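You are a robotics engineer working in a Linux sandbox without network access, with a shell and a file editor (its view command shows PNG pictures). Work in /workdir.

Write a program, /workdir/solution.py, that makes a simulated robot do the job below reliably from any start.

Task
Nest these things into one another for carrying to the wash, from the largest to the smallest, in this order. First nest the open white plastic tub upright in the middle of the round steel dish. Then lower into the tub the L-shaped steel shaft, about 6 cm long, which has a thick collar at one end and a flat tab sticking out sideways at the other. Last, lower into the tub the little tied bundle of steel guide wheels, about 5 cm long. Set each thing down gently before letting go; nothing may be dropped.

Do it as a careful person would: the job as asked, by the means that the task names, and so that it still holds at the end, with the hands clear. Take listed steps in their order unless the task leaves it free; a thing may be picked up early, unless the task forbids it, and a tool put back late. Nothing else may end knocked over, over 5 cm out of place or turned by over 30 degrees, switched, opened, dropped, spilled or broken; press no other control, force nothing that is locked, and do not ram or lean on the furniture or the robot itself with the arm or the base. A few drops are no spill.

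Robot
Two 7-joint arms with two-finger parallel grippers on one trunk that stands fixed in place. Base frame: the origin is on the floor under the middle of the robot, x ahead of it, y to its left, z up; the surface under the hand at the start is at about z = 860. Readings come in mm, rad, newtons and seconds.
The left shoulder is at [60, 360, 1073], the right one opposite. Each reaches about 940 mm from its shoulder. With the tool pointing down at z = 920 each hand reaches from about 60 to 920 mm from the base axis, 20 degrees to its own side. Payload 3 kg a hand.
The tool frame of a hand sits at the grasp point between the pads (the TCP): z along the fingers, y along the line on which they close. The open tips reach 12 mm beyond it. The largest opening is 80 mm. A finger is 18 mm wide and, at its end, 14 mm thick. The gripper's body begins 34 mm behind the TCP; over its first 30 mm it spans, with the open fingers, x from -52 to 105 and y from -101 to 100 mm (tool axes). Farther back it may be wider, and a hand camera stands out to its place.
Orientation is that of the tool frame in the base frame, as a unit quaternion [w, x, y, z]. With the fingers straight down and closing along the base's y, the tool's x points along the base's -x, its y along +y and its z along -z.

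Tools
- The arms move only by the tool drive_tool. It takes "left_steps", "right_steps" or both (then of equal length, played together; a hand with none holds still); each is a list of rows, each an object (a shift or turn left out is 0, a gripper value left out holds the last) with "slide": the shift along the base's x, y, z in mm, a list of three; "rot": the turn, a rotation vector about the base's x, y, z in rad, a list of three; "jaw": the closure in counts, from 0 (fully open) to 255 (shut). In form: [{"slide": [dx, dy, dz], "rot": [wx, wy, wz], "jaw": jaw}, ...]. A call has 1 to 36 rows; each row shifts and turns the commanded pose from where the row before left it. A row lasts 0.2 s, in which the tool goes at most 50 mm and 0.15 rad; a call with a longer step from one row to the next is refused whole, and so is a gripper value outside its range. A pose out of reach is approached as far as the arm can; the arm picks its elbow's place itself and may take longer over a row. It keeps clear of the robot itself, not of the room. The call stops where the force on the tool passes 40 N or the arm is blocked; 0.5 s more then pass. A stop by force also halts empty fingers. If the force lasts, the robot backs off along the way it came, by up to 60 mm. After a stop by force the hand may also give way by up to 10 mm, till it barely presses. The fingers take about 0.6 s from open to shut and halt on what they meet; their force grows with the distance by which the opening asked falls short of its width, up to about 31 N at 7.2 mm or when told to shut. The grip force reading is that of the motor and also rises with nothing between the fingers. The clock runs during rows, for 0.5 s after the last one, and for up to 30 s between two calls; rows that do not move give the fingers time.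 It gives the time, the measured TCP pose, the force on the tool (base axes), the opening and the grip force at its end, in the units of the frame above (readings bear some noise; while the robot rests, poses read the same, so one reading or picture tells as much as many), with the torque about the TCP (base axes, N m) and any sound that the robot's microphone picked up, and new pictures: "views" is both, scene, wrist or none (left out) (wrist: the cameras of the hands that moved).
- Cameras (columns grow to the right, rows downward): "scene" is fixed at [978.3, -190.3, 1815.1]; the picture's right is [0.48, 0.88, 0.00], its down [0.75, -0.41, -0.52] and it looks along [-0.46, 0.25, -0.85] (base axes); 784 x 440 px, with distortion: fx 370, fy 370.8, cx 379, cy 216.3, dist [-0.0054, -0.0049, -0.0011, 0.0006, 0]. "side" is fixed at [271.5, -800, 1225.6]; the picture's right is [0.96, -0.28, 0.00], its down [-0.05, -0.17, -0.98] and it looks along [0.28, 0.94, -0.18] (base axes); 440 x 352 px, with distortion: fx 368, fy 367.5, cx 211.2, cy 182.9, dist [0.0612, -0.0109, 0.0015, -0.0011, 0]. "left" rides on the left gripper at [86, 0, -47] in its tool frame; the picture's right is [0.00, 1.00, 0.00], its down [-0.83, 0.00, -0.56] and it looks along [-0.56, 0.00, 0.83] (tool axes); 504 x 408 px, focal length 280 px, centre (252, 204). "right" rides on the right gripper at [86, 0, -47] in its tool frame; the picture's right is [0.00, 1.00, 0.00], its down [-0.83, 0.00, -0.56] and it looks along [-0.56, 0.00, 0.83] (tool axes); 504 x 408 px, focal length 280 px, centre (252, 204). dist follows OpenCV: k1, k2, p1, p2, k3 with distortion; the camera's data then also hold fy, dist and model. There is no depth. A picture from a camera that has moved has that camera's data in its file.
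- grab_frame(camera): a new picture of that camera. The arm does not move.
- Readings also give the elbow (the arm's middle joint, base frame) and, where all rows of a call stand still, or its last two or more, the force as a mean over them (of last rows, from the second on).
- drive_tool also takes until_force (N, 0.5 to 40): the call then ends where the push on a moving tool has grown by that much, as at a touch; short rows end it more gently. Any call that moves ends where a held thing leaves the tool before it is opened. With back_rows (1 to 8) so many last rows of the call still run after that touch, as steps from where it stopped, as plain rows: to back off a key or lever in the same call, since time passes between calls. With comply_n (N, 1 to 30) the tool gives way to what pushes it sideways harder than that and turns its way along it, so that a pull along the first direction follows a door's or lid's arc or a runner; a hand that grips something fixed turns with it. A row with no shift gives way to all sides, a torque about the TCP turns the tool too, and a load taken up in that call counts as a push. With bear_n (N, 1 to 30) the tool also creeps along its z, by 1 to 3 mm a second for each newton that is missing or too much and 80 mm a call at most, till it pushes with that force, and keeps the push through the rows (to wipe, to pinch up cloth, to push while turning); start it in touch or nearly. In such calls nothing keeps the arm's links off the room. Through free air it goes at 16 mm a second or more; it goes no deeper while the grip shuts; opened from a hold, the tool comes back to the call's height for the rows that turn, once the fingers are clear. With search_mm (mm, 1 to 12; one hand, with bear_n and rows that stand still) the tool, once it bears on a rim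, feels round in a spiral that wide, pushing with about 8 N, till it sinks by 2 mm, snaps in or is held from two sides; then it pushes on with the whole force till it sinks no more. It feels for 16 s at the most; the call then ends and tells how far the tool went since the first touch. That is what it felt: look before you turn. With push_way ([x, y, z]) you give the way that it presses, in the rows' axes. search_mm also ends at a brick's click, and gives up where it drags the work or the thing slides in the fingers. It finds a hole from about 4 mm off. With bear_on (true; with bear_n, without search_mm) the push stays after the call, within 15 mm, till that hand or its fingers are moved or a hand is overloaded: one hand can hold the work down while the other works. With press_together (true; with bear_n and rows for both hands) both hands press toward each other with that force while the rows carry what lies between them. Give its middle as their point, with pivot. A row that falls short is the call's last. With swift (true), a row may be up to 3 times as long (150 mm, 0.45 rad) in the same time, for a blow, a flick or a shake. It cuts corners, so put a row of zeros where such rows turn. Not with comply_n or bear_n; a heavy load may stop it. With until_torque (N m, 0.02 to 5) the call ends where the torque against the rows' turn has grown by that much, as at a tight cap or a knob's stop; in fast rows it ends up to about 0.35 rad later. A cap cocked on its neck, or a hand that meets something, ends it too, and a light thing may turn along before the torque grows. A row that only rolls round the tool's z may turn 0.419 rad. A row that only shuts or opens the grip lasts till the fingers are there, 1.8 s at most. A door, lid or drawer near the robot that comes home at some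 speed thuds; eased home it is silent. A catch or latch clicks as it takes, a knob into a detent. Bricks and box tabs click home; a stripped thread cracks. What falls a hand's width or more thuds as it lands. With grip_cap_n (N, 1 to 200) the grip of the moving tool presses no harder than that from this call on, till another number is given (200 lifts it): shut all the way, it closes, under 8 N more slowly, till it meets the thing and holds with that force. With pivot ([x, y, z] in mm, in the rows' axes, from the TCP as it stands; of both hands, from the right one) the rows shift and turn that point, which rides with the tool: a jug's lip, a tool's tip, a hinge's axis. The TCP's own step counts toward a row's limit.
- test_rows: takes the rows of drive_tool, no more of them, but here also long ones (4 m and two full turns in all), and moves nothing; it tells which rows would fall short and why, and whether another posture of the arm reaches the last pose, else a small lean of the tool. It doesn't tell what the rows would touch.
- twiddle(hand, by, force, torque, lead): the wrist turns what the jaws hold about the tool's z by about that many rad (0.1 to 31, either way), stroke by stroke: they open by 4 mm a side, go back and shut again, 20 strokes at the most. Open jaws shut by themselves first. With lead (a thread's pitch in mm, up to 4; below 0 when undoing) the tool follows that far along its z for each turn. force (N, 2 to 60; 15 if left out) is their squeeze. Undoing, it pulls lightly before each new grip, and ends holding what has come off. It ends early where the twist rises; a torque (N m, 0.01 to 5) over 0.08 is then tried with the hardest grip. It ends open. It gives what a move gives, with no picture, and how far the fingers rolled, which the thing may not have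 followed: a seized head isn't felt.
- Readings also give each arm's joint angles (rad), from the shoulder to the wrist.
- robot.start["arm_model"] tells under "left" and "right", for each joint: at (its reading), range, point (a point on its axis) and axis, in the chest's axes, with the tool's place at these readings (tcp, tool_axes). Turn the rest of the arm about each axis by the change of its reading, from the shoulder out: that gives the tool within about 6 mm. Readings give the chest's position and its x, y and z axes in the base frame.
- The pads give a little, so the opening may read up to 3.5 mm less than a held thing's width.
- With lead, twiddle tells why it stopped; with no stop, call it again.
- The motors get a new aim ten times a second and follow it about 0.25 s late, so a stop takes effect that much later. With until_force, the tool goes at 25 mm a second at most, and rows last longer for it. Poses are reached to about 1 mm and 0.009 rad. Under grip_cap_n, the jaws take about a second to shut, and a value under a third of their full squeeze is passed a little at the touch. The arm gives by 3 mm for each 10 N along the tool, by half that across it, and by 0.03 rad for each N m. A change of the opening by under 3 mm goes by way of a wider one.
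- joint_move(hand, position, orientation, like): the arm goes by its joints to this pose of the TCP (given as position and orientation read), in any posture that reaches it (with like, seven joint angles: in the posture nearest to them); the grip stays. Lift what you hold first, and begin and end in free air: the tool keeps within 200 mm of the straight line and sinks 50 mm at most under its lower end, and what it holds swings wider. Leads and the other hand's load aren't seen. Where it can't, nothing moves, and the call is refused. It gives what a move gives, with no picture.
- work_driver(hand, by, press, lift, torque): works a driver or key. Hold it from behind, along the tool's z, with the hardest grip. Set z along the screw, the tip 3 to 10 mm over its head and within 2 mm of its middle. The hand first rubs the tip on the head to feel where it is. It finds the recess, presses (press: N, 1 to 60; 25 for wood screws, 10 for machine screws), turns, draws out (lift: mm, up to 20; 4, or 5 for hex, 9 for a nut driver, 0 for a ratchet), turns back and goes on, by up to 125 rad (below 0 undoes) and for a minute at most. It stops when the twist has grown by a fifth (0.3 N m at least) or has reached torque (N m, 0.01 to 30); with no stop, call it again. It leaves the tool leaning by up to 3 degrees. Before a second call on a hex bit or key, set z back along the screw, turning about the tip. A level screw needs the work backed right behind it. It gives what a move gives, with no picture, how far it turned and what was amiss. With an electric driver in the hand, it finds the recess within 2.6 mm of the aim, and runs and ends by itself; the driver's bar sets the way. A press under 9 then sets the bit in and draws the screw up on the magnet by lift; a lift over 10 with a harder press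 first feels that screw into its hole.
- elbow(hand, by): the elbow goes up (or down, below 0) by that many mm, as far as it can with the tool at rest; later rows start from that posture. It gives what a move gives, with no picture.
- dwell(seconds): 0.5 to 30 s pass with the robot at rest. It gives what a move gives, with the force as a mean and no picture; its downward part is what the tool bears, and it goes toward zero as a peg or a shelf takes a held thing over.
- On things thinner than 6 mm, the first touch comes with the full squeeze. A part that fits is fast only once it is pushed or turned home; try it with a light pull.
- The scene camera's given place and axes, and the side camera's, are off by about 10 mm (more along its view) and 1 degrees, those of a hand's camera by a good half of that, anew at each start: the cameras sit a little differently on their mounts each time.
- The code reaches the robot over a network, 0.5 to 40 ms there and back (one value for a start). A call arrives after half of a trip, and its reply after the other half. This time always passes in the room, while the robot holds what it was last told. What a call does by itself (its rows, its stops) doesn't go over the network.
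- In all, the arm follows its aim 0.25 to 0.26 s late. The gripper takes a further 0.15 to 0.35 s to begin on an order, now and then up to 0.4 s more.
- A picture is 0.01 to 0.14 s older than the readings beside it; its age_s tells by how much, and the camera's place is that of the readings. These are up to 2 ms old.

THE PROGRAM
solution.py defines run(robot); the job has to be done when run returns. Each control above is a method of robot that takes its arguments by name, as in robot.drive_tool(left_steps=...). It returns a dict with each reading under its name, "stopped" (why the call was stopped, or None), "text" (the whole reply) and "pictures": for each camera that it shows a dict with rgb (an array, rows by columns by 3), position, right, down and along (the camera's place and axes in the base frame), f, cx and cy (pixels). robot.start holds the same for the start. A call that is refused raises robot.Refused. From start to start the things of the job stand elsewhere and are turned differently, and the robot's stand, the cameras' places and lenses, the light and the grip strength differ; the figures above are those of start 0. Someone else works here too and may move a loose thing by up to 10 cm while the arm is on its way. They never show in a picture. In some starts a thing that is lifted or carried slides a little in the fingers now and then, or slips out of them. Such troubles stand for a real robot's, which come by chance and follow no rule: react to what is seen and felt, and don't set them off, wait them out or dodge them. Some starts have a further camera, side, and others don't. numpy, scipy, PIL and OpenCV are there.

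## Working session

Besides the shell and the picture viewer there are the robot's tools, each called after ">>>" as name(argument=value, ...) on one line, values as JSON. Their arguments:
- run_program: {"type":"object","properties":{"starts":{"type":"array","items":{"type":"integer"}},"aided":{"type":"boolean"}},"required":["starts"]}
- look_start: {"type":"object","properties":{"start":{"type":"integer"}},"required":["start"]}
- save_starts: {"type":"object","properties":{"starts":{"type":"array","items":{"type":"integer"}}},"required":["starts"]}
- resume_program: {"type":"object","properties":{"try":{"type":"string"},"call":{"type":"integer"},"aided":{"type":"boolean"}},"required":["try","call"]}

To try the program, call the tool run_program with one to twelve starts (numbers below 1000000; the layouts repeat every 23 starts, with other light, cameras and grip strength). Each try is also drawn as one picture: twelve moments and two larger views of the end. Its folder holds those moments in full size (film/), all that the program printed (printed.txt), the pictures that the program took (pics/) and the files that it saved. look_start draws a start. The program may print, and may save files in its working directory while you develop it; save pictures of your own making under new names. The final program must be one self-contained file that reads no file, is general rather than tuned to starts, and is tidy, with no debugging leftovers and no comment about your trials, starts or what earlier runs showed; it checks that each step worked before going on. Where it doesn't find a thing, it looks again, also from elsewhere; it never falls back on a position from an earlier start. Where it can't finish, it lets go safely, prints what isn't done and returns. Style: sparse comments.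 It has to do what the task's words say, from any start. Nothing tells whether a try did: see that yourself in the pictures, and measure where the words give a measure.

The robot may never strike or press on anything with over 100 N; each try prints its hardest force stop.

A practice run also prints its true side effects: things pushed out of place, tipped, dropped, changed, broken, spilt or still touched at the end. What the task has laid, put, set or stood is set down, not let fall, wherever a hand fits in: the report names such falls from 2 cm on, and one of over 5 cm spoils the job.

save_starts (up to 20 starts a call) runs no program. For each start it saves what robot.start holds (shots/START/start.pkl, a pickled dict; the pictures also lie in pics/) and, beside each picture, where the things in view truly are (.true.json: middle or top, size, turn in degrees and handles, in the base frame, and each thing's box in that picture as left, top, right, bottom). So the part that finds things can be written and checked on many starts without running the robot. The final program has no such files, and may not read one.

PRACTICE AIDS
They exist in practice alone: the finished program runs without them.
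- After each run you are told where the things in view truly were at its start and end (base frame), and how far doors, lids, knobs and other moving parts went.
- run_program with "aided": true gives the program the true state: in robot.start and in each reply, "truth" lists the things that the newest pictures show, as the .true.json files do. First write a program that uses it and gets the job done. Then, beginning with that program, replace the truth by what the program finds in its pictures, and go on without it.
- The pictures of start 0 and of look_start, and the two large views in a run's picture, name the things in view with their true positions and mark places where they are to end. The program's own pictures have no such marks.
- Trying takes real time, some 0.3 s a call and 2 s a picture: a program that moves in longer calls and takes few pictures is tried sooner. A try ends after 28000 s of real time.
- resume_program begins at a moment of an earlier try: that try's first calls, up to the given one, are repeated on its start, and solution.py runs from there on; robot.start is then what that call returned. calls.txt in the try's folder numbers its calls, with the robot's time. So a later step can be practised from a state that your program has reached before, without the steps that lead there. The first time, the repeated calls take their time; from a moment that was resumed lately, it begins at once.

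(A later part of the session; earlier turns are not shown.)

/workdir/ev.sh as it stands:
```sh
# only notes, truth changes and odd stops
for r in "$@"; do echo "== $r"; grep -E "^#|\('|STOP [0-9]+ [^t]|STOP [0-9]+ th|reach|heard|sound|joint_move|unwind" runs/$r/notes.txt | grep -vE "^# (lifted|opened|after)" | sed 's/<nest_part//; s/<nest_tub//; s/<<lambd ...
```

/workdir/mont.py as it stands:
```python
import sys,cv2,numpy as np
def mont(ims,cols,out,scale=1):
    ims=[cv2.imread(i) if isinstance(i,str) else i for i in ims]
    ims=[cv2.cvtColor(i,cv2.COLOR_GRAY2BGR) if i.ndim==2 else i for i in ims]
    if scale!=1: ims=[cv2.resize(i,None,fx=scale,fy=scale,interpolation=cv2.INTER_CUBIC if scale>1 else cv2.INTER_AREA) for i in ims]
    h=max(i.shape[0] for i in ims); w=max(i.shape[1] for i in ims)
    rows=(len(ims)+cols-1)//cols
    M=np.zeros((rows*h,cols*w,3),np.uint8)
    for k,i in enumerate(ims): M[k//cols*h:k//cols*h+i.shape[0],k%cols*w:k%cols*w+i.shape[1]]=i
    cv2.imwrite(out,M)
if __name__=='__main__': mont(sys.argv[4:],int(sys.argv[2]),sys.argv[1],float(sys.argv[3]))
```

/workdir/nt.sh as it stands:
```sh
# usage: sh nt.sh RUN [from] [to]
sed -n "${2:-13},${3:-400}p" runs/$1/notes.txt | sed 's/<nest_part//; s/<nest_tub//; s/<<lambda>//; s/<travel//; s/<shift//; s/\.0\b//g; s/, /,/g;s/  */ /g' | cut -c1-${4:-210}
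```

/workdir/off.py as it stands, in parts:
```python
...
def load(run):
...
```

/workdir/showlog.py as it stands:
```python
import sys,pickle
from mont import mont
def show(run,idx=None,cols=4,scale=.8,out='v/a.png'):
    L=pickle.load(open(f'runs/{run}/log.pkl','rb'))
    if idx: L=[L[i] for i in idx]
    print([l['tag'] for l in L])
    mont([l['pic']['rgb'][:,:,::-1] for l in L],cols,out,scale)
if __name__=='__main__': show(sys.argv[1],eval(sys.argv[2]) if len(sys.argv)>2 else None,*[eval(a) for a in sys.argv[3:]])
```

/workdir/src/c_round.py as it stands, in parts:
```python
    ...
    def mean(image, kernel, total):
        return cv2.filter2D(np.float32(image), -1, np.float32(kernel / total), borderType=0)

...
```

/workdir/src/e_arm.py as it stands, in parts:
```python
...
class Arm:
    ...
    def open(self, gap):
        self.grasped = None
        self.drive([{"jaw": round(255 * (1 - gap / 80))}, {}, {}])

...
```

>>> run_program(starts=[101,103,104,106,107,108,112,113,114,1234], aided=true)

```text
start 101: the program ran to its end; ended at 118 s after 86 calls; force stops 0; side effects: none; picture: runs/010_start101/film.png
truly, at the start (base frame, mm): screw tub middle [465.0, -112.0, 894.0], turned -22.0 degrees; steel parts dish middle [359.0, 114.0, 881.0], turned -111.0 degrees; flag shaft middle [854.0, -124.0, 869.0], turned -9.0 degrees; tied guide wheels middle [785.0, -120.0, 875.0], turned 97.0 degrees; bagged timing belt middle [627.0, -308.0, 865.0], turned 6.0 degrees; bagged timing belt top middle [681.0, -310.0, 863.0], turned to 0.0 degrees (shut 0.0, open 70.0); bagged timing belt middle [659.0, -227.0, 863.0], turned -22.0 degrees; bagged timing belt top middle [736.0, -299.0, 862.0], turned to -0.0 degrees (shut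 0.0, open 70.0); bagged timing belt top middle [703.0, -249.0, 862.0], turned to 0.0 degrees (shut 0.0, open 70.0); bagged timing belt middle [620.0, -180.0, 865.0], turned 16.0 degrees; bagged adjusting bolt middle [673.0, 62.0, 865.0], turned -7.0 degrees; long adjusting screw middle [658.0, -6.0, 866.0], turned -33.0 degrees; bagged timing belt top middle [752.0, -261.0, 861.0], turned to -0.0 degrees (shut 0.0, open 70.0); short adjusting bolt middle [658.0, -14.0, 864.0], turned -25.0 degrees; short adjusting bolt middle [640.0, -40.0, 863.0], turned -112.0 degrees; round spring post middle [678.0, 16.0, 862.0], turned -174.0 degrees
truly, at the end (base frame, mm): screw tub middle [359.0, 114.0, 908.0], turned 5.0 degrees; steel parts dish middle [359.0, 114.0, 881.0], turned -111.0 degrees; flag shaft middle [361.0, 123.0, 885.0], turned 31.0 degrees; tied guide wheels middle [356.0, 140.0, 895.0], turned 11.0 degrees; lifting lever middle [579.0, 471.0, 1044.0], turned to 0.0 degrees (shut 0.0, open 30.0); gauge spindle middle [589.0, 535.0, 998.0], slid to -0.0 (shut 0.0, open 30.0); bagged adjusting bolt middle [673.0, 62.0, 865.0], turned -7.0 degrees; long adjusting screw middle [658.0, -6.0, 866.0], turned -33.0 degrees; short adjusting bolt middle [658.0, -14.0, 864.0], turned -25.0 degrees; short adjusting bolt middle [640.0, -40.0, 863.0], turned -112.0 degrees; hex spring post middle [646.0, -46.0, 863.0], turned -109.0 degrees; socket screw middle [652.0, -40.0, 865.0], turned 71.0 degrees; round spring post middle [678.0, 16.0, 862.0], turned -174.0 degrees; long adjusting screw middle [678.0, 10.0, 863.0], turned -173.0 degrees; bagged guide strips middle [706.0, 119.0, 864.0], turned 14.0 degrees; bagged timing belt middle [616.0, -108.0, 867.0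], turned -11.0 degrees
truly, parts that move: bagged timing belt top turns from 0 (shut) to 70 (open) degrees: 0 at the start, 0 to 0 on the way, 0 at the end; bagged timing belt top turns from 0 (shut) to 70 (open) degrees: -0 at the start, -0 to -0 on the way, -0 at the end; bagged timing belt top turns from 0 (shut) to 70 (open) degrees: 0 at the start, 0 to 0 on the way, 0 at the end; bagged timing belt top turns from 0 (shut) to 70 (open) degrees: -0 at the start, -0 to -0 on the way, -0 at the end; bagged timing belt top turns from 0 (shut) to 70 (open) degrees: 0 at the start, 0 to 0 on the way, 0 at the end; lifting lever turns from 0 (shut) to 30 (open) degrees: 0 at the start, 0 to 0 on the way, 0 at the end; gauge spindle slides from 0 (shut) to 30 (open) mm: -0 at the start, -0 to -0 on the way, -0 at the end; bagged timing belt top turns from 0 (shut) to 70 (open) degrees: 0 at the start, 0 to 0 on the way, 0 at the end

start 103: the program ran to its end; ended at 121 s after 89 calls; force stops 0; side effects: none; picture: runs/010_start103/film.png
truly, at the start (base frame, mm): screw tub middle [333.0, -66.0, 894.0], turned -152.0 degrees; steel parts dish middle [438.0, 234.0, 881.0], turned -58.0 degrees; flag shaft middle [854.0, -174.0, 869.0], turned -9.0 degrees; tied guide wheels middle [785.0, -170.0, 875.0], turned 97.0 degrees; lifting lever middle [579.0, 421.0, 1044.0], turned to 0.0 degrees (shut 0.0, open 30.0); bagged timing belt middle [627.0, -358.0, 865.0], turned 6.0 degrees; bagged timing belt middle [659.0, -277.0, 863.0], turned -22.0 degrees; bagged timing belt middle [620.0, -230.0, 865.0], turned 16.0 degrees; bagged timing belt top middle [681.0, -360.0, 863.0], turned to 0.0 degrees (shut 0.0, open 70.0); bagged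 timing belt top middle [703.0, -299.0, 862.0], turned to 0.0 degrees (shut 0.0, open 70.0); bagged timing belt top middle [667.0, -216.0, 863.0], turned to 0.0 degrees (shut 0.0, open 70.0); bagged timing belt top middle [736.0, -349.0, 862.0], turned to -0.0 degrees (shut 0.0, open 70.0); bagged timing belt middle [616.0, -158.0, 867.0], turned -11.0 degrees; bagged timing belt top middle [668.0, -164.0, 866.0], turned to 0.0 degrees (shut 0.0, open 70.0); bagged timing belt top middle [752.0, -311.0, 861.0], turned to -0.0 degrees (shut 0.0, open 70.0); bagged timing belt top middle [714.0, -204.0, 861.0], turned to -0.0 degrees (shut 0.0, open 70.0)
truly, at the end (base frame, mm): screw tub middle [439.0, 230.0, 908.0], turned -85.0 degrees; steel parts dish middle [438.0, 234.0, 881.0], turned -58.0 degrees; flag shaft middle [439.0, 242.0, 887.0], turned 33.0 degrees; tied guide wheels middle [450.0, 213.0, 893.0], turned 30.0 degrees; lifting lever middle [579.0, 421.0, 1044.0], turned to 0.0 degrees (shut 0.0, open 30.0); gauge spindle middle [589.0, 485.0, 998.0], slid to -0.0 (shut 0.0, open 30.0); height gauge middle [615.0, 485.0, 967.0], turned -90.0 degrees; bagged adjusting bolt middle [673.0, 12.0, 865.0], turned -7.0 degrees; bagged guide strips middle [706.0, 69.0, 864.0], turned 14.0 degrees; long adjusting screw middle [658.0, -56.0, 866.0], turned -33.0 degrees; short adjusting bolt middle [658.0, -64.0, 864.0], turned -25.0 degrees; round spring post middle [678.0, -34.0, 862.0], turned -174.0 degrees; socket screw middle [720.0, 32.0, 862.0], turned 157.0 degrees; bagged adjusting bolt top middle [711.0, 9.0, 863.0], turned to 0.3 degrees (shut 0.0, open 70.0); round spring post middle [692.0, -21.0, 862.0], turned 171.0 degrees; long adjusting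 screw middle [678.0, -40.0, 863.0], turned -173.0 degrees
truly, parts that move: lifting lever turns from 0 (shut) to 30 (open) degrees: 0 at the start, 0 to 0 on the way, 0 at the end; bagged timing belt top turns from 0 (shut) to 70 (open) degrees: 0 at the start, 0 to 0 on the way, 0 at the end; bagged timing belt top turns from 0 (shut) to 70 (open) degrees: 0 at the start, 0 to 0 on the way, 0 at the end; bagged timing belt top turns from 0 (shut) to 70 (open) degrees: 0 at the start, 0 to 0 on the way, 0 at the end; bagged timing belt top turns from 0 (shut) to 70 (open) degrees: -0 at the start, -0 to -0 on the way, -0 at the end; bagged timing belt top turns from 0 (shut) to 70 (open) degrees: 0 at the start, 0 to 0 on the way, 0 at the end; bagged timing belt top turns from 0 (shut) to 70 (open) degrees: -0 at the start, -0 to -0 on the way, -0 at the end; bagged timing belt top turns from 0 (shut) to 70 (open) degrees: -0 at the start, -0 to -0 on the way, -0 at the end

start 104: the program ran to its end; ended at 120 s after 86 calls; force stops 0; side effects: none; picture: runs/010_start104/film.png
truly, at the start (base frame, mm): screw tub middle [357.0, -67.0, 894.0], turned -90.0 degrees; steel parts dish middle [437.0, 89.0, 881.0], turned -78.0 degrees; flag shaft middle [904.0, -124.0, 869.0], turned -9.0 degrees; tied guide wheels middle [835.0, -120.0, 875.0], turned 97.0 degrees; lifting lever middle [629.0, 471.0, 1044.0], turned to 0.0 degrees (shut 0.0, open 30.0); bagged timing belt middle [670.0, -180.0, 865.0], turned 16.0 degrees; bagged timing belt middle [677.0, -308.0, 865.0], turned 6.0 degrees; bagged timing belt middle [709.0, -227.0, 863.0], turned -22.0 degrees; bagged timing belt middle [666.0, -108.0, 867.0], turned -11.0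 degrees; gauge spindle middle [639.0, 535.0, 998.0], slid to -0.0 (shut 0.0, open 30.0); bagged timing belt top middle [717.0, -166.0, 863.0], turned to 0.0 degrees (shut 0.0, open 70.0); bagged timing belt top middle [731.0, -310.0, 863.0], turned to 0.0 degrees (shut 0.0, open 70.0); bagged guide strips middle [756.0, 119.0, 864.0], turned 14.0 degrees; bagged adjusting bolt middle [723.0, 62.0, 865.0], turned -7.0 degrees; bagged timing belt top middle [718.0, -114.0, 866.0], turned to 0.0 degrees (shut 0.0, open 70.0); bagged pink foam middle [828.0, 203.0, 871.0], turned -92.0 degrees
truly, at the end (base frame, mm): screw tub middle [438.0, 87.0, 908.0], turned -46.0 degrees; steel parts dish middle [437.0, 89.0, 881.0], turned -78.0 degrees; flag shaft middle [446.0, 100.0, 885.0], turned 24.0 degrees; tied guide wheels middle [434.0, 109.0, 895.0], turned 5.0 degrees; lifting lever middle [629.0, 471.0, 1044.0], turned to 0.0 degrees (shut 0.0, open 30.0); bagged adjusting bolt middle [723.0, 62.0, 865.0], turned -7.0 degrees; long adjusting screw middle [708.0, -6.0, 866.0], turned -33.0 degrees; short adjusting bolt middle [690.0, -40.0, 863.0], turned -112.0 degrees; short adjusting bolt middle [708.0, -14.0, 864.0], turned -25.0 degrees; hex spring post middle [696.0, -46.0, 863.0], turned -109.0 degrees; gauge spindle middle [639.0, 535.0, 998.0], slid to -0.0 (shut 0.0, open 30.0); socket screw middle [705.0, -28.0, 862.0], turned 113.0 degrees; socket screw middle [702.0, -40.0, 865.0], turned 71.0 degrees; round spring post middle [728.0, 16.0, 862.0], turned -174.0 degrees; bagged timing belt middle [666.0, -108.0, 867.0], turned -11.0 degrees; long adjusting screw middle [728.0, 10.0, 863.0], turned -173.0 degrees
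truly, parts that move: lifting lever turns from 0 (shut) to 30 (open) degrees: 0 at the start, 0 to 0 on the way, 0 at the end; gauge spindle slides from 0 (shut) to 30 (open) mm: -0 at the start, -0 to -0 on the way, -0 at the end; bagged timing belt top turns from 0 (shut) to 70 (open) degrees: 0 at the start, 0 to 0 on the way, 0 at the end; bagged timing belt top turns from 0 (shut) to 70 (open) degrees: 0 at the start, 0 to 0 on the way, 0 at the end; bagged timing belt top turns from 0 (shut) to 70 (open) degrees: 0 at the start, 0 to 0 on the way, 0 at the end; bagged timing belt top turns from 0 (shut) to 70 (open) degrees: 0 at the start, 0 to 0 on the way, 0 at the end; gauge zero key slides from 0 (shut) to 2 (open) mm: -0 at the start, -0 to -0 on the way, -0 at the end; bagged timing belt top turns from 0 (shut) to 70 (open) degrees: 0 at the start, 0 to 0 on the way, 0 at the end

start 106: the program ran to its end; ended at 116 s after 87 calls; force stops 0; side effects: none; picture: runs/010_start106/film.png
truly, at the start (base frame, mm): screw tub middle [462.0, -146.0, 894.0], turned 142.0 degrees; steel parts dish middle [469.0, 79.0, 881.0], turned 93.0 degrees; flag shaft middle [854.0, -174.0, 869.0], turned -9.0 degrees; tied guide wheels middle [785.0, -170.0, 875.0], turned 97.0 degrees; bagged adjusting bolt middle [673.0, 12.0, 865.0], turned -7.0 degrees; bagged timing belt middle [627.0, -358.0, 865.0], turned 6.0 degrees; long adjusting screw middle [658.0, -56.0, 866.0], turned -33.0 degrees; short adjusting bolt middle [658.0, -64.0, 864.0], turned -25.0 degrees; round spring post middle [678.0, -34.0, 862.0], turned -174.0 degrees; bagged timing belt middle [620.0, -230.0, 865.0], turned 16.0 degrees; bagged guide strips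 middle [706.0, 69.0, 864.0], turned 14.0 degrees; round spring post middle [692.0, -21.0, 862.0], turned 171.0 degrees; long adjusting screw middle [678.0, -40.0, 863.0], turned -173.0 degrees; short adjusting bolt middle [640.0, -90.0, 863.0], turned -112.0 degrees; bagged adjusting bolt top middle [711.0, 9.0, 863.0], turned to 0.3 degrees (shut 0.0, open 70.0); hex spring post middle [700.0, -28.0, 863.0], turned -9.0 degrees
truly, at the end (base frame, mm): screw tub middle [468.0, 76.0, 908.0], turned 159.0 degrees; steel parts dish middle [469.0, 79.0, 881.0], turned 93.0 degrees; flag shaft middle [473.0, 88.0, 885.0], turned 22.0 degrees; tied guide wheels middle [468.0, 103.0, 895.0], turned 2.0 degrees; bagged adjusting bolt middle [673.0, 12.0, 865.0], turned -7.0 degrees; long adjusting screw middle [658.0, -56.0, 866.0], turned -33.0 degrees; short adjusting bolt middle [658.0, -64.0, 864.0], turned -25.0 degrees; lifting lever middle [579.0, 421.0, 1044.0], turned to 0.0 degrees (shut 0.0, open 30.0); bagged guide strips middle [706.0, 69.0, 864.0], turned 14.0 degrees; short adjusting bolt middle [640.0, -90.0, 863.0], turned -112.0 degrees; round spring post middle [678.0, -34.0, 862.0], turned -174.0 degrees; long adjusting screw middle [678.0, -40.0, 863.0], turned -173.0 degrees; round spring post middle [692.0, -21.0, 862.0], turned 171.0 degrees; hex spring post middle [646.0, -96.0, 863.0], turned -109.0 degrees; socket screw middle [652.0, -90.0, 865.0], turned 71.0 degrees; bagged adjusting bolt top middle [711.0, 9.0, 863.0], turned to 0.3 degrees (shut 0.0, open 70.0)
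truly, parts that move: bagged adjusting bolt top turns from 0 (shut) to 70 (open) degrees: 0.3 at the start, 0.3 to 0.3 on the way, 0.3 at the end; bagged timing belt top turns from 0 (shut) to 70 (open) degrees: 0 at the start, 0 to 0 on the way, 0 at the end; bagged timing belt top turns from 0 (shut) to 70 (open) degrees: 0 at the start, 0 to 0 on the way, 0 at the end; lifting lever turns from 0 (shut) to 30 (open) degrees: 0 at the start, 0 to 0 on the way, 0 at the end; bagged timing belt top turns from 0 (shut) to 70 (open) degrees: 0 at the start, 0 to 0 on the way, 0 at the end; bagged timing belt top turns from 0 (shut) to 70 (open) degrees: 0 at the start, 0 to 0 on the way, 0 at the end; bagged timing belt top turns from 0 (shut) to 70 (open) degrees: -0 at the start, -0 to -0 on the way, -0 at the end; bagged timing belt top turns from 0 (shut) to 70 (open) degrees: -0 at the start, -0 to -0 on the way, -0 at the end

start 107: the program ran to its end; ended at 122 s after 87 calls; force stops 0; side effects: none; picture: runs/010_start107/film.png
truly, at the start (base frame, mm): screw tub middle [383.0, -84.0, 894.0], turned 18.0 degrees; steel parts dish middle [368.0, 253.0, 881.0], turned -18.0 degrees; flag shaft middle [904.0, -124.0, 869.0], turned -9.0 degrees; tied guide wheels middle [835.0, -120.0, 875.0], turned 97.0 degrees; lifting lever middle [629.0, 471.0, 1044.0], turned to 0.0 degrees (shut 0.0, open 30.0); bagged adjusting bolt middle [723.0, 62.0, 865.0], turned -7.0 degrees; bagged timing belt middle [677.0, -308.0, 865.0], turned 6.0 degrees; bagged guide strips middle [756.0, 119.0, 864.0], turned 14.0 degrees; long adjusting screw middle [708.0, -6.0, 866.0], turned -33.0 degrees; gauge spindle middle [639.0, 535.0, 998.0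], slid to -0.0 (shut 0.0, open 30.0); round spring post middle [728.0, 16.0, 862.0], turned -174.0 degrees; short adjusting bolt middle [708.0, -14.0, 864.0], turned -25.0 degrees; socket screw middle [770.0, 82.0, 862.0], turned 157.0 degrees; round spring post middle [742.0, 29.0, 862.0], turned 171.0 degrees; long adjusting screw middle [728.0, 10.0, 863.0], turned -173.0 degrees; bagged timing belt middle [670.0, -180.0, 865.0], turned 16.0 degrees
truly, at the end (base frame, mm): screw tub middle [365.0, 244.0, 908.0], turned 10.0 degrees; steel parts dish middle [368.0, 253.0, 881.0], turned -18.0 degrees; flag shaft middle [362.0, 255.0, 885.0], turned 41.0 degrees; tied guide wheels middle [358.0, 272.0, 895.0], turned 19.0 degrees; lifting lever middle [629.0, 471.0, 1044.0], turned to 0.0 degrees (shut 0.0, open 30.0); gauge spindle middle [639.0, 535.0, 998.0], slid to -0.0 (shut 0.0, open 30.0)
truly, parts that move: lifting lever turns from 0 (shut) to 30 (open) degrees: 0 at the start, 0 to 0 on the way, 0 at the end; gauge spindle slides from 0 (shut) to 30 (open) mm: -0 at the start, -0 to -0 on the way, -0 at the end; bagged timing belt top turns from 0 (shut) to 70 (open) degrees: 0 at the start, 0 to 0 on the way, 0 at the end; bagged timing belt top turns from 0 (shut) to 70 (open) degrees: 0 at the start, 0 to 0 on the way, 0 at the end; bagged timing belt top turns from 0 (shut) to 70 (open) degrees: 0 at the start, 0 to 0 on the way, 0 at the end; gauge zero key slides from 0 (shut) to 2 (open) mm: -0 at the start, -0 to -0 on the way, -0 at the end; bagged timing belt top turns from 0 (shut) to 70 (open) degrees: 0 at the start, 0 to 0 on the way, 0 at the end; bagged timing belt top turns from 0 (shut) to 70 (open) degrees: 0 at the start, 0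 to 0 on the way, 0 at the end

start 108: the program ran to its end; ended at 120 s after 91 calls; force stops 0; side effects: none; picture: runs/010_start108/film.png
truly, at the start (base frame, mm): screw tub middle [356.0, -34.0, 894.0], turned -170.0 degrees; steel parts dish middle [354.0, 161.0, 881.0], turned 102.0 degrees; flag shaft middle [854.0, -74.0, 869.0], turned -9.0 degrees; tied guide wheels middle [785.0, -70.0, 875.0], turned 97.0 degrees; bagged timing belt middle [627.0, -259.0, 865.0], turned 6.0 degrees; bagged timing belt middle [659.0, -177.0, 863.0], turned -22.0 degrees; bagged timing belt top middle [681.0, -260.0, 863.0], turned to 0.0 degrees (shut 0.0, open 70.0); bagged timing belt middle [620.0, -130.0, 865.0], turned 16.0 degrees; bagged timing belt top middle [703.0, -199.0, 862.0], turned to 0.0 degrees (shut 0.0, open 70.0); bagged timing belt top middle [667.0, -116.0, 863.0], turned to 0.0 degrees (shut 0.0, open 70.0); bagged timing belt top middle [736.0, -249.0, 862.0], turned to -0.0 degrees (shut 0.0, open 70.0); bagged timing belt top middle [751.0, -211.0, 861.0], turned to -0.0 degrees (shut 0.0, open 70.0); bagged timing belt middle [616.0, -58.0, 867.0], turned -11.0 degrees; bagged timing belt top middle [668.0, -65.0, 866.0], turned to 0.0 degrees (shut 0.0, open 70.0); bagged timing belt top middle [714.0, -104.0, 861.0], turned to -0.0 degrees (shut 0.0, open 70.0); bagged timing belt top middle [719.0, -80.0, 865.0], turned to 0.0 degrees (shut 0.0, open 70.0)
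truly, at the end (base frame, mm): screw tub middle [354.0, 158.0, 908.0], turned -171.0 degrees; steel parts dish middle [354.0, 161.0, 881.0], turned 102.0 degrees; flag shaft middle [360.0, 171.0, 887.0], turned 34.0 degrees; tied guide wheels middle [364.0, 141.0, 893.0], turned 32.0 degrees; lifting lever middle [579.0, 521.0, 1044.0], turned to 0.0 degrees (shut 0.0, open 30.0); gauge spindle middle [589.0, 585.0, 998.0], slid to -0.0 (shut 0.0, open 30.0); long adjusting screw middle [658.0, 44.0, 866.0], turned -33.0 degrees; bagged adjusting bolt middle [673.0, 112.0, 865.0], turned -7.0 degrees; short adjusting bolt middle [640.0, 10.0, 863.0], turned -112.0 degrees; short adjusting bolt middle [658.0, 36.0, 864.0], turned -25.0 degrees; hex spring post middle [646.0, 3.0, 863.0], turned -109.0 degrees; socket screw middle [655.0, 22.0, 862.0], turned 113.0 degrees; socket screw middle [652.0, 9.0, 865.0], turned 71.0 degrees; bagged timing belt middle [616.0, -58.0, 867.0], turned -11.0 degrees; round spring post middle [678.0, 66.0, 862.0], turned -174.0 degrees
truly, parts that move: bagged timing belt top turns from 0 (shut) to 70 (open) degrees: 0 at the start, 0 to 0 on the way, 0 at the end; bagged timing belt top turns from 0 (shut) to 70 (open) degrees: 0 at the start, 0 to 0 on the way, 0 at the end; bagged timing belt top turns from 0 (shut) to 70 (open) degrees: 0 at the start, 0 to 0 on the way, 0 at the end; bagged timing belt top turns from 0 (shut) to 70 (open) degrees: -0 at the start, -0 to -0 on the way, -0 at the end; bagged timing belt top turns from 0 (shut) to 70 (open) degrees: -0 at the start, -0 to -0 on the way, -0 at the end; bagged timing belt top turns from 0 (shut) to 70 (open) degrees: 0 at the start, 0 to 0 on the way, 0 at the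 end; bagged timing belt top turns from 0 (shut) to 70 (open) degrees: -0 at the start, -0 to -0 on the way, -0 at the end; bagged timing belt top turns from 0 (shut) to 70 (open) degrees: 0 at the start, 0 to 0 on the way, 0 at the end

start 112: the program ran to its end; ended at 118 s after 87 calls; force stops 0; side effects: none; picture: runs/010_start112/film.png
truly, at the start (base frame, mm): screw tub middle [424.0, -53.0, 894.0], turned -30.0 degrees; steel parts dish middle [442.0, 182.0, 881.0], turned 92.0 degrees; flag shaft middle [904.0, -124.0, 869.0], turned -9.0 degrees; tied guide wheels middle [835.0, -120.0, 875.0], turned 97.0 degrees; lifting lever middle [629.0, 471.0, 1044.0], turned to 0.0 degrees (shut 0.0, open 30.0); gauge spindle middle [639.0, 535.0, 998.0], slid to -0.0 (shut 0.0, open 30.0); bagged timing belt middle [677.0, -309.0, 865.0], turned 6.0 degrees; bagged timing belt middle [670.0, -180.0, 865.0], turned 16.0 degrees; bagged adjusting bolt middle [723.0, 62.0, 865.0], turned -7.0 degrees; bagged guide strips middle [756.0, 119.0, 864.0], turned 14.0 degrees; bagged timing belt middle [709.0, -227.0, 863.0], turned -22.0 degrees
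truly, at the end (base frame, mm): screw tub middle [442.0, 180.0, 908.0], turned -15.0 degrees; steel parts dish middle [442.0, 182.0, 881.0], turned 92.0 degrees; flag shaft middle [449.0, 193.0, 885.0], turned 28.0 degrees; tied guide wheels middle [437.0, 208.0, 895.0], turned 10.0 degrees; lifting lever middle [629.0, 471.0, 1044.0], turned to 0.0 degrees (shut 0.0, open 30.0); gauge spindle middle [639.0, 535.0, 998.0], slid to -0.0 (shut 0.0, open 30.0); bagged adjusting bolt middle [723.0, 62.0, 865.0], turned -7.0 degrees; long adjusting screw middle [708.0, -6.0, 866.0], turned -33.0 degrees; short adjusting bolt middle [708.0, -14.0, 864.0], turned -25.0 degrees; short adjusting bolt middle [690.0, -40.0, 863.0], turned -112.0 degrees; bagged guide strips middle [756.0, 119.0, 864.0], turned 14.0 degrees; round spring post middle [728.0, 16.0, 862.0], turned -174.0 degrees; hex spring post middle [696.0, -47.0, 863.0], turned -109.0 degrees; socket screw middle [702.0, -41.0, 865.0], turned 71.0 degrees; long adjusting screw middle [728.0, 10.0, 863.0], turned -173.0 degrees; round spring post middle [742.0, 29.0, 862.0], turned 171.0 degrees
truly, parts that move: lifting lever turns from 0 (shut) to 30 (open) degrees: 0 at the start, 0 to 0 on the way, 0 at the end; gauge spindle slides from 0 (shut) to 30 (open) mm: -0 at the start, -0 to -0 on the way, -0 at the end; gauge zero key slides from 0 (shut) to 2 (open) mm: -0 at the start, -0 to -0 on the way, -0 at the end; bagged timing belt top turns from 0 (shut) to 70 (open) degrees: 0 at the start, 0 to 0 on the way, 0 at the end; bagged timing belt top turns from 0 (shut) to 70 (open) degrees: 0 at the start, 0 to 0 on the way, 0 at the end; bagged timing belt top turns from 0 (shut) to 70 (open) degrees: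 0 at the start, 0 to 0 on the way, 0 at the end; bagged timing belt top turns from 0 (shut) to 70 (open) degrees: -0 at the start, -0 to -0 on the way, -0 at the end; stop unit plunger slides from 0 (shut) to 5 (open) mm: -0 at the start, -0 to -0 on the way, -0 at the end

start 113: the program ran to its end; ended at 117 s after 89 calls; force stops 0; side effects: none; picture: runs/010_start113/film.png
truly, at the start (base frame, mm): screw tub middle [411.0, -65.0, 894.0], turned -127.0 degrees; steel parts dish middle [445.0, 131.0, 881.0], turned -64.0 degrees; flag shaft middle [904.0, -124.0, 869.0], turned -9.0 degrees; tied guide wheels middle [835.0, -120.0, 875.0], turned 97.0 degrees; lifting lever middle [629.0, 471.0, 1044.0], turned to 0.0 degrees (shut 0.0, open 30.0); bagged adjusting bolt middle [723.0, 62.0, 865.0], turned -7.0 degrees; bagged guide strips middle [756.0, 119.0, 864.0], turned 14.0 degrees; bagged timing belt middle [670.0, -180.0, 865.0], turned 16.0 degrees; long adjusting screw middle [708.0, -6.0, 866.0], turned -33.0 degrees; round spring post middle [728.0, 16.0, 862.0], turned -174.0 degrees; bagged adjusting bolt top middle [761.0, 59.0, 863.0], turned to 0.3 degrees (shut 0.0, open 70.0); socket screw middle [770.0, 81.0, 862.0], turned 157.0 degrees; round spring post middle [742.0, 29.0, 862.0], turned 171.0 degrees; short adjusting bolt middle [708.0, -14.0, 864.0], turned -25.0 degrees; long adjusting screw middle [728.0, 10.0, 863.0], turned -173.0 degrees; bagged timing belt middle [677.0, -309.0, 865.0], turned 6.0 degrees
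truly, at the end (base frame, mm): screw tub middle [443.0, 126.0, 908.0], turned -117.0 degrees; steel parts dish middle [445.0, 131.0, 881.0], turned -64.0 degrees; flag shaft middle [450.0, 140.0, 885.0], turned 25.0 degrees; tied guide wheels middle [440.0, 150.0, 895.0], turned 6.0 degrees; lifting lever middle [629.0, 471.0, 1044.0], turned to 0.0 degrees (shut 0.0, open 30.0); bagged adjusting bolt middle [723.0, 62.0, 865.0], turned -7.0 degrees; gauge spindle middle [639.0, 535.0, 998.0], slid to -0.0 (shut 0.0, open 30.0); long adjusting screw middle [708.0, -6.0, 866.0], turned -33.0 degrees; short adjusting bolt middle [708.0, -14.0, 864.0], turned -25.0 degrees; short adjusting bolt middle [690.0, -40.0, 863.0], turned -112.0 degrees; hex spring post middle [696.0, -47.0, 863.0], turned -109.0 degrees; socket screw middle [702.0, -41.0, 865.0], turned 71.0 degrees; round spring post middle [728.0, 16.0, 862.0], turned -174.0 degrees; long adjusting screw middle [728.0, 10.0, 863.0], turned -173.0 degrees; bagged guide strips middle [756.0, 119.0, 864.0], turned 14.0 degrees; round spring post middle [742.0, 29.0, 862.0], turned 171.0 degrees
truly, parts that move: lifting lever turns from 0 (shut) to 30 (open) degrees: 0 at the start, 0 to 0 on the way, 0 at the end; bagged adjusting bolt top turns from 0 (shut) to 70 (open) degrees: 0.3 at the start, 0.3 to 0.3 on the way, 0.3 at the end; bagged timing belt top turns from 0 (shut) to 70 (open) degrees: 0 at the start, 0 to 0 on the way, 0 at the end; bagged timing belt top turns from 0 (shut) to 70 (open) degrees: 0 at the start, 0 to 0 on the way, 0 at the end; bagged timing belt top turns from 0 (shut) to 70 (open) degrees: 0 at the start, 0 to 0 on the way, 0 at the end; bagged timing belt top turns from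 0 (shut) to 70 (open) degrees: 0 at the start, 0 to 0 on the way, 0 at the end; gauge spindle slides from 0 (shut) to 30 (open) mm: -0 at the start, -0 to -0 on the way, -0 at the end; gauge zero key slides from 0 (shut) to 2 (open) mm: -0 at the start, -0 to -0 on the way, -0 at the end

start 114: the program ran to its end; ended at 119 s after 89 calls; force stops 0; side effects: none; picture: runs/010_start114/film.png
truly, at the start (base frame, mm): screw tub middle [507.0, 131.0, 894.0], turned -18.0 degrees; steel parts dish middle [325.0, 222.0, 881.0], turned 178.0 degrees; flag shaft middle [904.0, -174.0, 869.0], turned -9.0 degrees; tied guide wheels middle [835.0, -170.0, 875.0], turned 97.0 degrees; lifting lever middle [629.0, 421.0, 1044.0], turned to 0.0 degrees (shut 0.0, open 30.0); gauge spindle middle [639.0, 485.0, 998.0], slid to -0.0 (shut 0.0, open 30.0); gauge zero key middle [630.0, 485.0, 985.0], slid to -0.0 (shut 0.0, open 2.0); bagged timing belt middle [666.0, -158.0, 867.0], turned -11.0 degrees; bagged timing belt middle [670.0, -230.0, 865.0], turned 16.0 degrees; bagged timing belt top middle [718.0, -165.0, 866.0], turned to 0.0 degrees (shut 0.0, open 70.0); bagged timing belt top middle [717.0, -216.0, 863.0], turned to 0.0 degrees (shut 0.0, open 70.0); short adjusting bolt middle [690.0, -90.0, 863.0], turned -112.0 degrees; hex spring post middle [696.0, -97.0, 863.0], turned -109.0 degrees; socket screw middle [702.0, -91.0, 865.0], turned 71.0 degrees; bagged timing belt middle [709.0, -277.0, 863.0], turned -22.0 degrees; bagged timing belt middle [677.0, -359.0, 865.0], turned 6.0 degrees
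truly, at the end (base frame, mm): screw tub middle [326.0, 214.0, 908.0], turned 4.0 degrees; steel parts dish middle [325.0, 222.0, 881.0], turned 178.0 degrees; flag shaft middle [325.0, 228.0, 887.0], turned 38.0 degrees; tied guide wheels middle [336.0, 200.0, 893.0], turned 37.0 degrees; lifting lever middle [629.0, 421.0, 1044.0], turned to 0.0 degrees (shut 0.0, open 30.0); gauge spindle middle [639.0, 485.0, 998.0], slid to -0.0 (shut 0.0, open 30.0); gauge zero key middle [630.0, 485.0, 985.0], slid to -0.0 (shut 0.0, open 2.0)
truly, parts that move: lifting lever turns from 0 (shut) to 30 (open) degrees: 0 at the start, 0 to 0 on the way, 0 at the end; gauge spindle slides from 0 (shut) to 30 (open) mm: -0 at the start, -0 to -0 on the way, -0 at the end; gauge zero key slides from 0 (shut) to 2 (open) mm: -0 at the start, -0 to -0 on the way, -0 at the end; bagged timing belt top turns from 0 (shut) to 70 (open) degrees: 0 at the start, 0 to 0 on the way, 0 at the end; bagged timing belt top turns from 0 (shut) to 70 (open) degrees: 0 at the start, 0 to 0 on the way, 0 at the end; bagged adjusting bolt top turns from 0 (shut) to 70 (open) degrees: 0.3 at the start, 0.3 to 0.3 on the way, 0.3 at the end; stop unit plunger slides from 0 (shut) to 5 (open) mm: -0 at the start, -0 to -0 on the way, -0 at the end; bagged timing belt top turns from 0 (shut) to 70 (open) degrees: 0 at the start, 0 to 0 on the way, 0 at the end

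start 1234: the program ran to its end; ended at 125 s after 89 calls; force stops 0; side effects: none; picture: runs/010_start1234/film.png
truly, at the start (base frame, mm): screw tub middle [383.0, -84.0, 894.0], turned 18.0 degrees; steel parts dish middle [368.0, 253.0, 881.0], turned -18.0 degrees; flag shaft middle [904.0, -124.0, 869.0], turned -9.0 degrees; tied guide wheels middle [835.0, -120.0, 875.0], turned 97.0 degrees; bagged timing belt middle [677.0, -308.0, 865.0], turned 6.0 degrees; bagged timing belt middle [670.0, -180.0, 865.0], turned 16.0 degrees; bagged timing belt middle [709.0, -227.0, 863.0], turned -22.0 degrees; bagged timing belt top middle [731.0, -310.0, 863.0], turned to 0.0 degrees (shut 0.0, open 70.0); lifting lever middle [629.0, 471.0, 1044.0], turned to 0.0 degrees (shut 0.0, open 30.0); bagged timing belt top middle [753.0, -249.0, 862.0], turned to 0.0 degrees (shut 0.0, open 70.0); bagged timing belt top middle [717.0, -166.0, 863.0], turned to 0.0 degrees (shut 0.0, open 70.0); bagged timing belt middle [666.0, -108.0, 867.0], turned -11.0 degrees; bagged timing belt top middle [786.0, -299.0, 862.0], turned to -0.0 degrees (shut 0.0, open 70.0); bagged adjusting bolt middle [723.0, 62.0, 865.0], turned -7.0 degrees; bagged timing belt top middle [718.0, -114.0, 866.0], turned to 0.0 degrees (shut 0.0, open 70.0); bagged guide strips middle [756.0, 119.0, 864.0], turned 14.0 degrees
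truly, at the end (base frame, mm): screw tub middle [367.0, 251.0, 908.0], turned 73.0 degrees; steel parts dish middle [368.0, 253.0, 881.0], turned -18.0 degrees; flag shaft middle [366.0, 265.0, 887.0], turned 35.0 degrees; tied guide wheels middle [378.0, 236.0, 893.0], turned 35.0 degrees; lifting lever middle [629.0, 471.0, 1044.0], turned to 0.0 degrees (shut 0.0, open 30.0); gauge spindle middle [639.0, 535.0, 998.0], slid to -0.0 (shut 0.0, open 30.0); gauge zero key middle [629.0, 535.0, 985.0], slid to -0.0 (shut 0.0, open 2.0)
truly, parts that move: bagged timing belt top turns from 0 (shut) to 70 (open) degrees: 0 at the start, 0 to 0 on the way, 0 at the end; lifting lever turns from 0 (shut) to 30 (open) degrees: 0 at the start, 0 to 0 on the way, 0 at the end; bagged timing belt top turns from 0 (shut) to 70 (open) degrees: 0 at the start, 0 to 0 on the way, 0 at the end; bagged timing belt top turns from 0 (shut) to 70 (open) degrees: 0 at the start, 0 to 0 on the way, 0 at the end; bagged timing belt top turns from 0 (shut) to 70 (open) degrees: -0 at the start, -0 to -0 on the way, -0 at the end; bagged timing belt top turns from 0 (shut) to 70 (open) degrees: 0 at the start, 0 to 0 on the way, 0 at the end; bagged timing belt top turns from 0 (shut) to 70 (open) degrees: -0 at the start, -0 to -0 on the way, -0 at the end; bagged timing belt top turns from 0 (shut) to 70 (open) degrees: -0 at the start, -0 to -0 on the way, -0 at the end
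```

```bash
cd /workdir; python3 sm.py 010
```

```text
010/101 117.6 g4.0 z-1 s:0,0,18,0 z-1 g20.3 L-1/-1 falls7 w:1,0,0,0 z-3 g7.4 L+5/+5 | off 0 [[2,9,885],[-3,26,895]] j1 -0.3 j3 1.2 j7 -3.0
010/103 120.9 g4.0 z-1 s:0,0,18,0 z-1 g20.4 L+1/+1 falls7 w:1,0,0,0 z-2 g7.3 L+1/+1 | off 4 [[0,12,887],[11,-17,893]] j1 -0.4 j3 1.1 j7 -3.0
010/104 119.8 g4.5 z-0 s:0,0,20,0 z-2 g20.3 L-1/+0 falls8 w:1,0,4,0 z-3 g7.6 L+3/+5 | off 2 [[8,13,885],[-4,22,895]] j1 -0.3 j3 1.0 j7 -3.0
010/106 115.7 g4.4 z-1 s:0,0,18,0 z-2 g20.1 L+0/-1 falls8 w:1,0,0,0 z-3 g7.2 L+4/+4 | off 3 [[5,12,885],[0,27,895]] j1 -0.5 j3 1.2 j7 -2.9
010/107 121.6 g3.2 z-1 s:0,0,20,0 z-1 g20.3 L+1/+2 falls8 w:1,0,4,0 z-2 g7.5 L+5/+6 | off 9 [[-3,11,885],[-7,28,895]] j1 -0.4 j3 1.1 j7 -3.0
010/108 120.4 MOVED:tub[-59, 14, 0]@6 g4.2 z-0 s:0,0,18,0 z-2 g19.9 L+0/+0 falls7 w:1,0,0,0 z-3 g7.2 L+0/+1 | off 3 [[6,13,887],[10,-17,893]] j1 -0.1 j3 1.0 j7 -3.0
010/112 118.0 g4.2 z-1 s:0,0,20,0 z-1 g20.0 L+0/+2 falls8 w:1,0,4,0 z-2 g7.3 L+3/+5 | off 2 [[7,13,885],[-5,28,895]] j1 -0.3 j3 1.0 j7 -3.0
010/113 117.3 g3.1 z-1 s:0,0,20,0 z-3 g20.1 L-2/-0 falls8 w:1,0,4,0 z-4 g7.4 L+3/+5 | off 5 [[7,14,885],[-3,24,895]] j1 -0.2 j3 1.0 j7 -3.0
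010/114 118.8 g4.3 z+1 s:0,0,18,0 z-2 g20.6 L+1/+1 falls8 w:1,0,0,0 z-3 g7.6 L+1/+1 | off 8 [[-1,14,887],[10,-14,893]] j1 -0.3 j3 1.1 j7 -3.0
010/1234 125.4 g3.2 z-1 s:0,0,20,0 z-1 g20.2 L+1/+2 falls8 w:1,0,4,0 z-2 g7.5 L+0/+1 | off 2 [[-1,14,887],[11,-15,893]] j1 -0.4 j3 1.1 j7 -3.0
```

```bash
cd /workdir; for r in 010_start107 010_start114 010_start113; do sh ev.sh $r | grep -E "==|'tub'|^# lower|'dish'|# end" | cut -c1-150 | sed "s/('shaft'.*//"; grep -E "^# rim" runs/$r/notes.txt | sed 's/array//; s/  */ /g; s/# rim//' | tr -d '\n[](' ; echo; done
```

```text
== 010_start107
4 PIC 0 calibrate<begin [('tub',[383,-84,894],18,0),('dish',[368,253,881],-18,0),
25 PIC 8 look_past_held<set_tub [('tub',[367,250,955],6,1)]
29 PIC 9 set_tub [('tub',[366,249,908],6,0)]
33 PIC 10 overlook<off_centre [('tub',[367,248,908],6,0)]
# lower shaft [-12. 0. 0.] 0.5018344693945004 [0. 0. 0.] 30.247181632728584 True [-0.26 -1.51 0.77] [-0.26 -1.51 2.02] 
56 PIC 18 lower_part [('tub',[365,244,908],10,0),
# lower wheels [-22. -0. 0.] -1.2977020428144872 [0. 0. 0.] 30.872477587048866 True [0.85 0.55 4.61] [0.85 0.55 6.48] 
# end 8.931500986664638
 dish 368.8, 252.1, 906.1), 0.57) tub 383.1, -84.2, 926.2), 0.66) tub 382.9, -83.5, 927.4), 0.66) dish 368.4, 252.1, 903.3), 0.66) dish 368.5, 252.7, 904.5), 0.63) tub 368. , 247.9, 940.3), 0.76) tub 367.5, 247.5, 941.2), 0.76) tub 365.2, 244. , 941.8), 0.8) dish 368. , 252.6, 904.7), 0.62) tub 365.2, 244.2, 940.5), 0.8)
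== 010_start114
4 PIC 0 calibrate<begin [('tub',[507,131,894],-18,0),('dish',[325,222,881],178,0),
26 PIC 8 look_past_held<set_tub [('tub',[318,222,954],3,0)]
31 PIC 9 set_tub [('tub',[324,219,908],3,0)]
# lower shaft [-12. -0. 0.] 0.5433792146851245 [0. 0. 0.] 28.860215904262375 True [-0.01 0.7 1.03] [-0.01 0.7 0.89] 
# lower wheels [22. 0. 0.] -0.9579883230361697 [0. 0. 0.] 28.978964454791168 True [-0.43 1.23 1.24] [-0.43 1.23 1.21] 
85 PIC 27 lower_part [('tub',[326,214,908],4,0),
# end 8.001453155953584
 dish 324. , 222.4, 906.1), 0.62) tub 506.6, 129.6, 926.5), 0.71) tub 506.1, 129.4, 928.3), 0.66) dish 325.8, 220.2, 902.4), 0.6) dish 324.7, 221.4, 903.3), 0.69) tub 323.8, 218.9, 939.1), 0.8) tub 324.9, 219.1, 940.5), 0.84) tub 323.8, 217.2, 940.8), 0.7) dish 325.3, 221.5, 903.6), 0.69) tub 326.7, 213.6, 939.5), 0.81)
== 010_start113
4 PIC 0 calibrate<begin [('tub',[411,-65,894],-127,0),('dish',[445,131,881],-64,0),
25 PIC 8 look_past_held<set_tub [('tub',[442,127,954],-117,0)]
31 PIC 9 set_tub [('tub',[443,127,908],-117,0)]
# lower shaft [-10. -0. 0.] 0.30330961876675133 [0. 0. 0.] 30.406328989891406 True [ 0.14 0.66 -1.8 ] [ 0.14 0.66 -0.39] 
59 PIC 18 lower_part [('tub',[443,126,908],-117,0),
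# lower wheels [-22. -0. 0.] -1.4969481645830331 [0. 0. 0.] 30.576193801345823 True [ 0.19 -0.2 3.46] [ 0.19 -0.2 5.04] 
# end 5.060431627254349
 dish 444.9, 129.9, 908. ), 0.6) tub 411.3, -65.5, 928. ), 0.74) tub 411.3, -65.7, 928.8), 0.69) dish 445.4, 128.8, 905. ), 0.7) dish 444.8, 130.2, 906.3), 0.66) tub 443. , 125.9, 942.3), 0.8) tub 443.3, 126. , 943. ), 0.78) tub 442.7, 125.2, 942.6), 0.76) dish 445.1, 129.9, 906.2), 0.67) tub 443.1, 125.3, 942.2), 0.82)
```

```bash
cd /workdir; cat > t12.py <<'E'
import pickle,glob,numpy as np,sys
from scipy.spatial.transform import Rotation
np.set_printoptions(suppress=True,linewidth=200,precision=1)
T=[];D=[]
for d in sorted(sum([glob.glob(f'runs/{a}*') for a in sys.argv[1:]],[])):
    L=pickle.load(open(d+'/log.pkl','rb')); H={}
    for l in L:
        r=l['r']; w,x,y,z=r['right_orientation']; A=Rotation.from_quat([x,y,z,w]).as_matrix(); g=r['right_opening']
        n='tub' if 1<g<5.5 else 'wheels' if 6<g<9 else 'shaft' if 19<g<22.5 and not H.get('wheels') and ('lower' in l['tag'] or 'shaft' in l['truth'] and l['truth']['shaft']['centre'][2]>880) else None
        if n in l['truth']:
            c=np.array(l['truth'][n]['centre'],float)
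            if n=='tub': c[2]+=33.5
            h=(c-r['right_position'])@A
            if np.linalg.norm(h)<60: H.setdefault(n,[]).append(h)
    T.append(H['tub'][0]); D.append([np.abs(np.array(v)-v[0]).max() for k,v in H.items()])
T=np.array(T); print(T.mean(0),T.std(0)); print([round(max(x),1) for x in D])
E
python3 t12.py 009 010
```

```text
[  0.  -48.2  -8.9] [0.5 0.4 0.7]
[np.float64(0.9), np.float64(1.1), np.float64(0.9), np.float64(0.6), np.float64(5.8), np.float64(0.6), np.float64(0.9), np.float64(0.9), np.float64(0.9), np.float64(0.8), np.float64(1.0), np.float64(0.8), np.float64(1.1), np.float64(0.9), np.float64(0.9), np.float64(1.1), np.float64(0.8), np.float64(1.1)]
```

```bash
cd /workdir; sh nt.sh 009_start19 48 78 150 | grep -vE "^# (lifted|opened|after|rim|see)" | sed 's/\[[-0-9. ]*\] *$//'; python3 showlog.py 009_start19 "[12,13,14,15,16,17]" 6 0.6 >/dev/null
```

```text
37 r move<pick_part 58.2 [928.1,-129.9,924.2] 33.2 [-0.4,0.5,0.9] 
38 PIC 12 look<pick_part 
39 r move<pick_part 60 [929.3,-129,894.6] 33.2 [-0.2,-0.6,0.7] 
40 r move<settle<pick_part 60.7 [929.6,-128.2,894] 33.2 [0.6,-0.1,0.2] 
41 r feel_down<pick_part 63.2 [928.6,-127.1,877.3] 33.2 [-0.7,-0.2,-0.4] [ 0.1 1.4 0.4 0.6 -0.7 0.7 -2.5] STOP 10 touch 
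42 PIC 13 look<pick_part 
# pick shaft (0,12,34,4) True 
43 r move<settle<pick_part 63.9 [929,-129.6,878.1] 33.2 [-0.5,-0.2,-0.7] 
44 r move<settle<pick_part 64.7 [928.4,-128.4,879.1] 33.2 [0.8,0.2,-0.1] 
45 r close<pick_part 65.6 [928.4,-128.4,879.3] 22.2 [0.4,0.9,0.3] 
46 r close<pick_part 66.3 [928.4,-128.4,879.3] 22 [-0.4,0.5,0.2] 
47 PIC 14 look<pick_part 
# closed 22 
48 r move<rise<pick_part 67.6 [927.4,-126.3,933.3] 22 [-0.3,0.1,-0.7] 
49 PIC 15 look<pick_part [('shaft',[953,-122,923],-9,8)]
50 r move<lower_part 71.6 [575.8,108.2,1000.8] 20.1 [-0.8,0.1,-0.3] 
51 r move<lower_part 73.3 [460.1,186.8,1002.4] 20.1 [0.2,0.6,-0.5] 
52 PIC 16 look<look_past_held<lower_part [('shaft',[471,201,979],29,41)]
53 r move<settle<lower_part 74.8 [459.7,186.1,987.6] 20.1 [-0.6,0.5,-1.3] 
54 r move<settle<lower_part 75.5 [458.9,187.8,987.8] 20.1 [-0.4,0.2,-1.8] 
55 r feel_down<lower_part 78.4 [457,189.3,932.1] 20.1 [0.2,-0.4,-0.4] 
56 r feel_down<lower_part 80.6 [458.3,188.1,923] 20.1 [-0.6,0.1,0.6] [ 0.3 0.7 0.7 1.7 -0.5 1. -2.2] STOP 8 touch 
57 PIC 17 look<lower_part [('shaft',[469,203,899],29,41)]
# lower shaft [-6. 0. 0.] 0.33491415542413505 [0. 0. 0.] 42.04161685811557 True [-0.63 0.58 2.35] 
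58 r open<lower_part 82.2 [458.2,187.6,923] 28.4 [-0.2,-1,0.9] 
59 PIC 18 look<lower_part [('shaft',[474,202,885],32,14)]
60 r move<lower_part 83.9 [458,189.5,990.4] 28.4 [0.2,0.4,0.6] 
```

View /workdir/v/a.png

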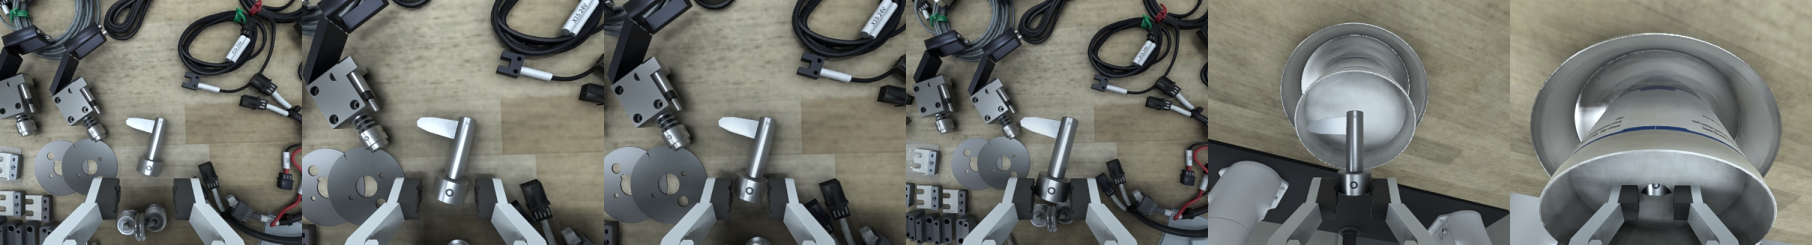

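```bash
cd /workdir; cat > t13.py <<'E'
import re,glob,sys,collections,numpy as np
S=collections.defaultdict(list)
for d in sorted(sum([glob.glob(f'runs/{a}*') for a in sys.argv[1:]],[])):
    tag=''
    for l in open(d+'/notes.txt'):
        if ' PIC ' in l: tag=l.split()[3].split('<')[1]
        m=re.match(r'# (see|rim) (\w+) \[\(array\(.*?\), ([-\d.]+)\)\](?: \[([\d.]*)\])?',l)
        if m: S[m[2],tag].append((float(m[3]),float(m[4] or 0)))
for k,v in S.items():
    v=np.array(v); print(k,len(v),'true',np.sort(v[:,0])[:4],np.median(v[:,0]),'false',np.sort(v[:,1])[-3:])
E
python3 t13.py 008 009 010
```

```text
Traceback (most recent call last):
  File "/workdir/t13.py", line 6, in <module>
    if ' PIC ' in l: tag=l.split()[3].split('<')[1]
                         ~~~~~~~~~~~~~~~~~~~~~~~^^^
IndexError: list index out of range
```

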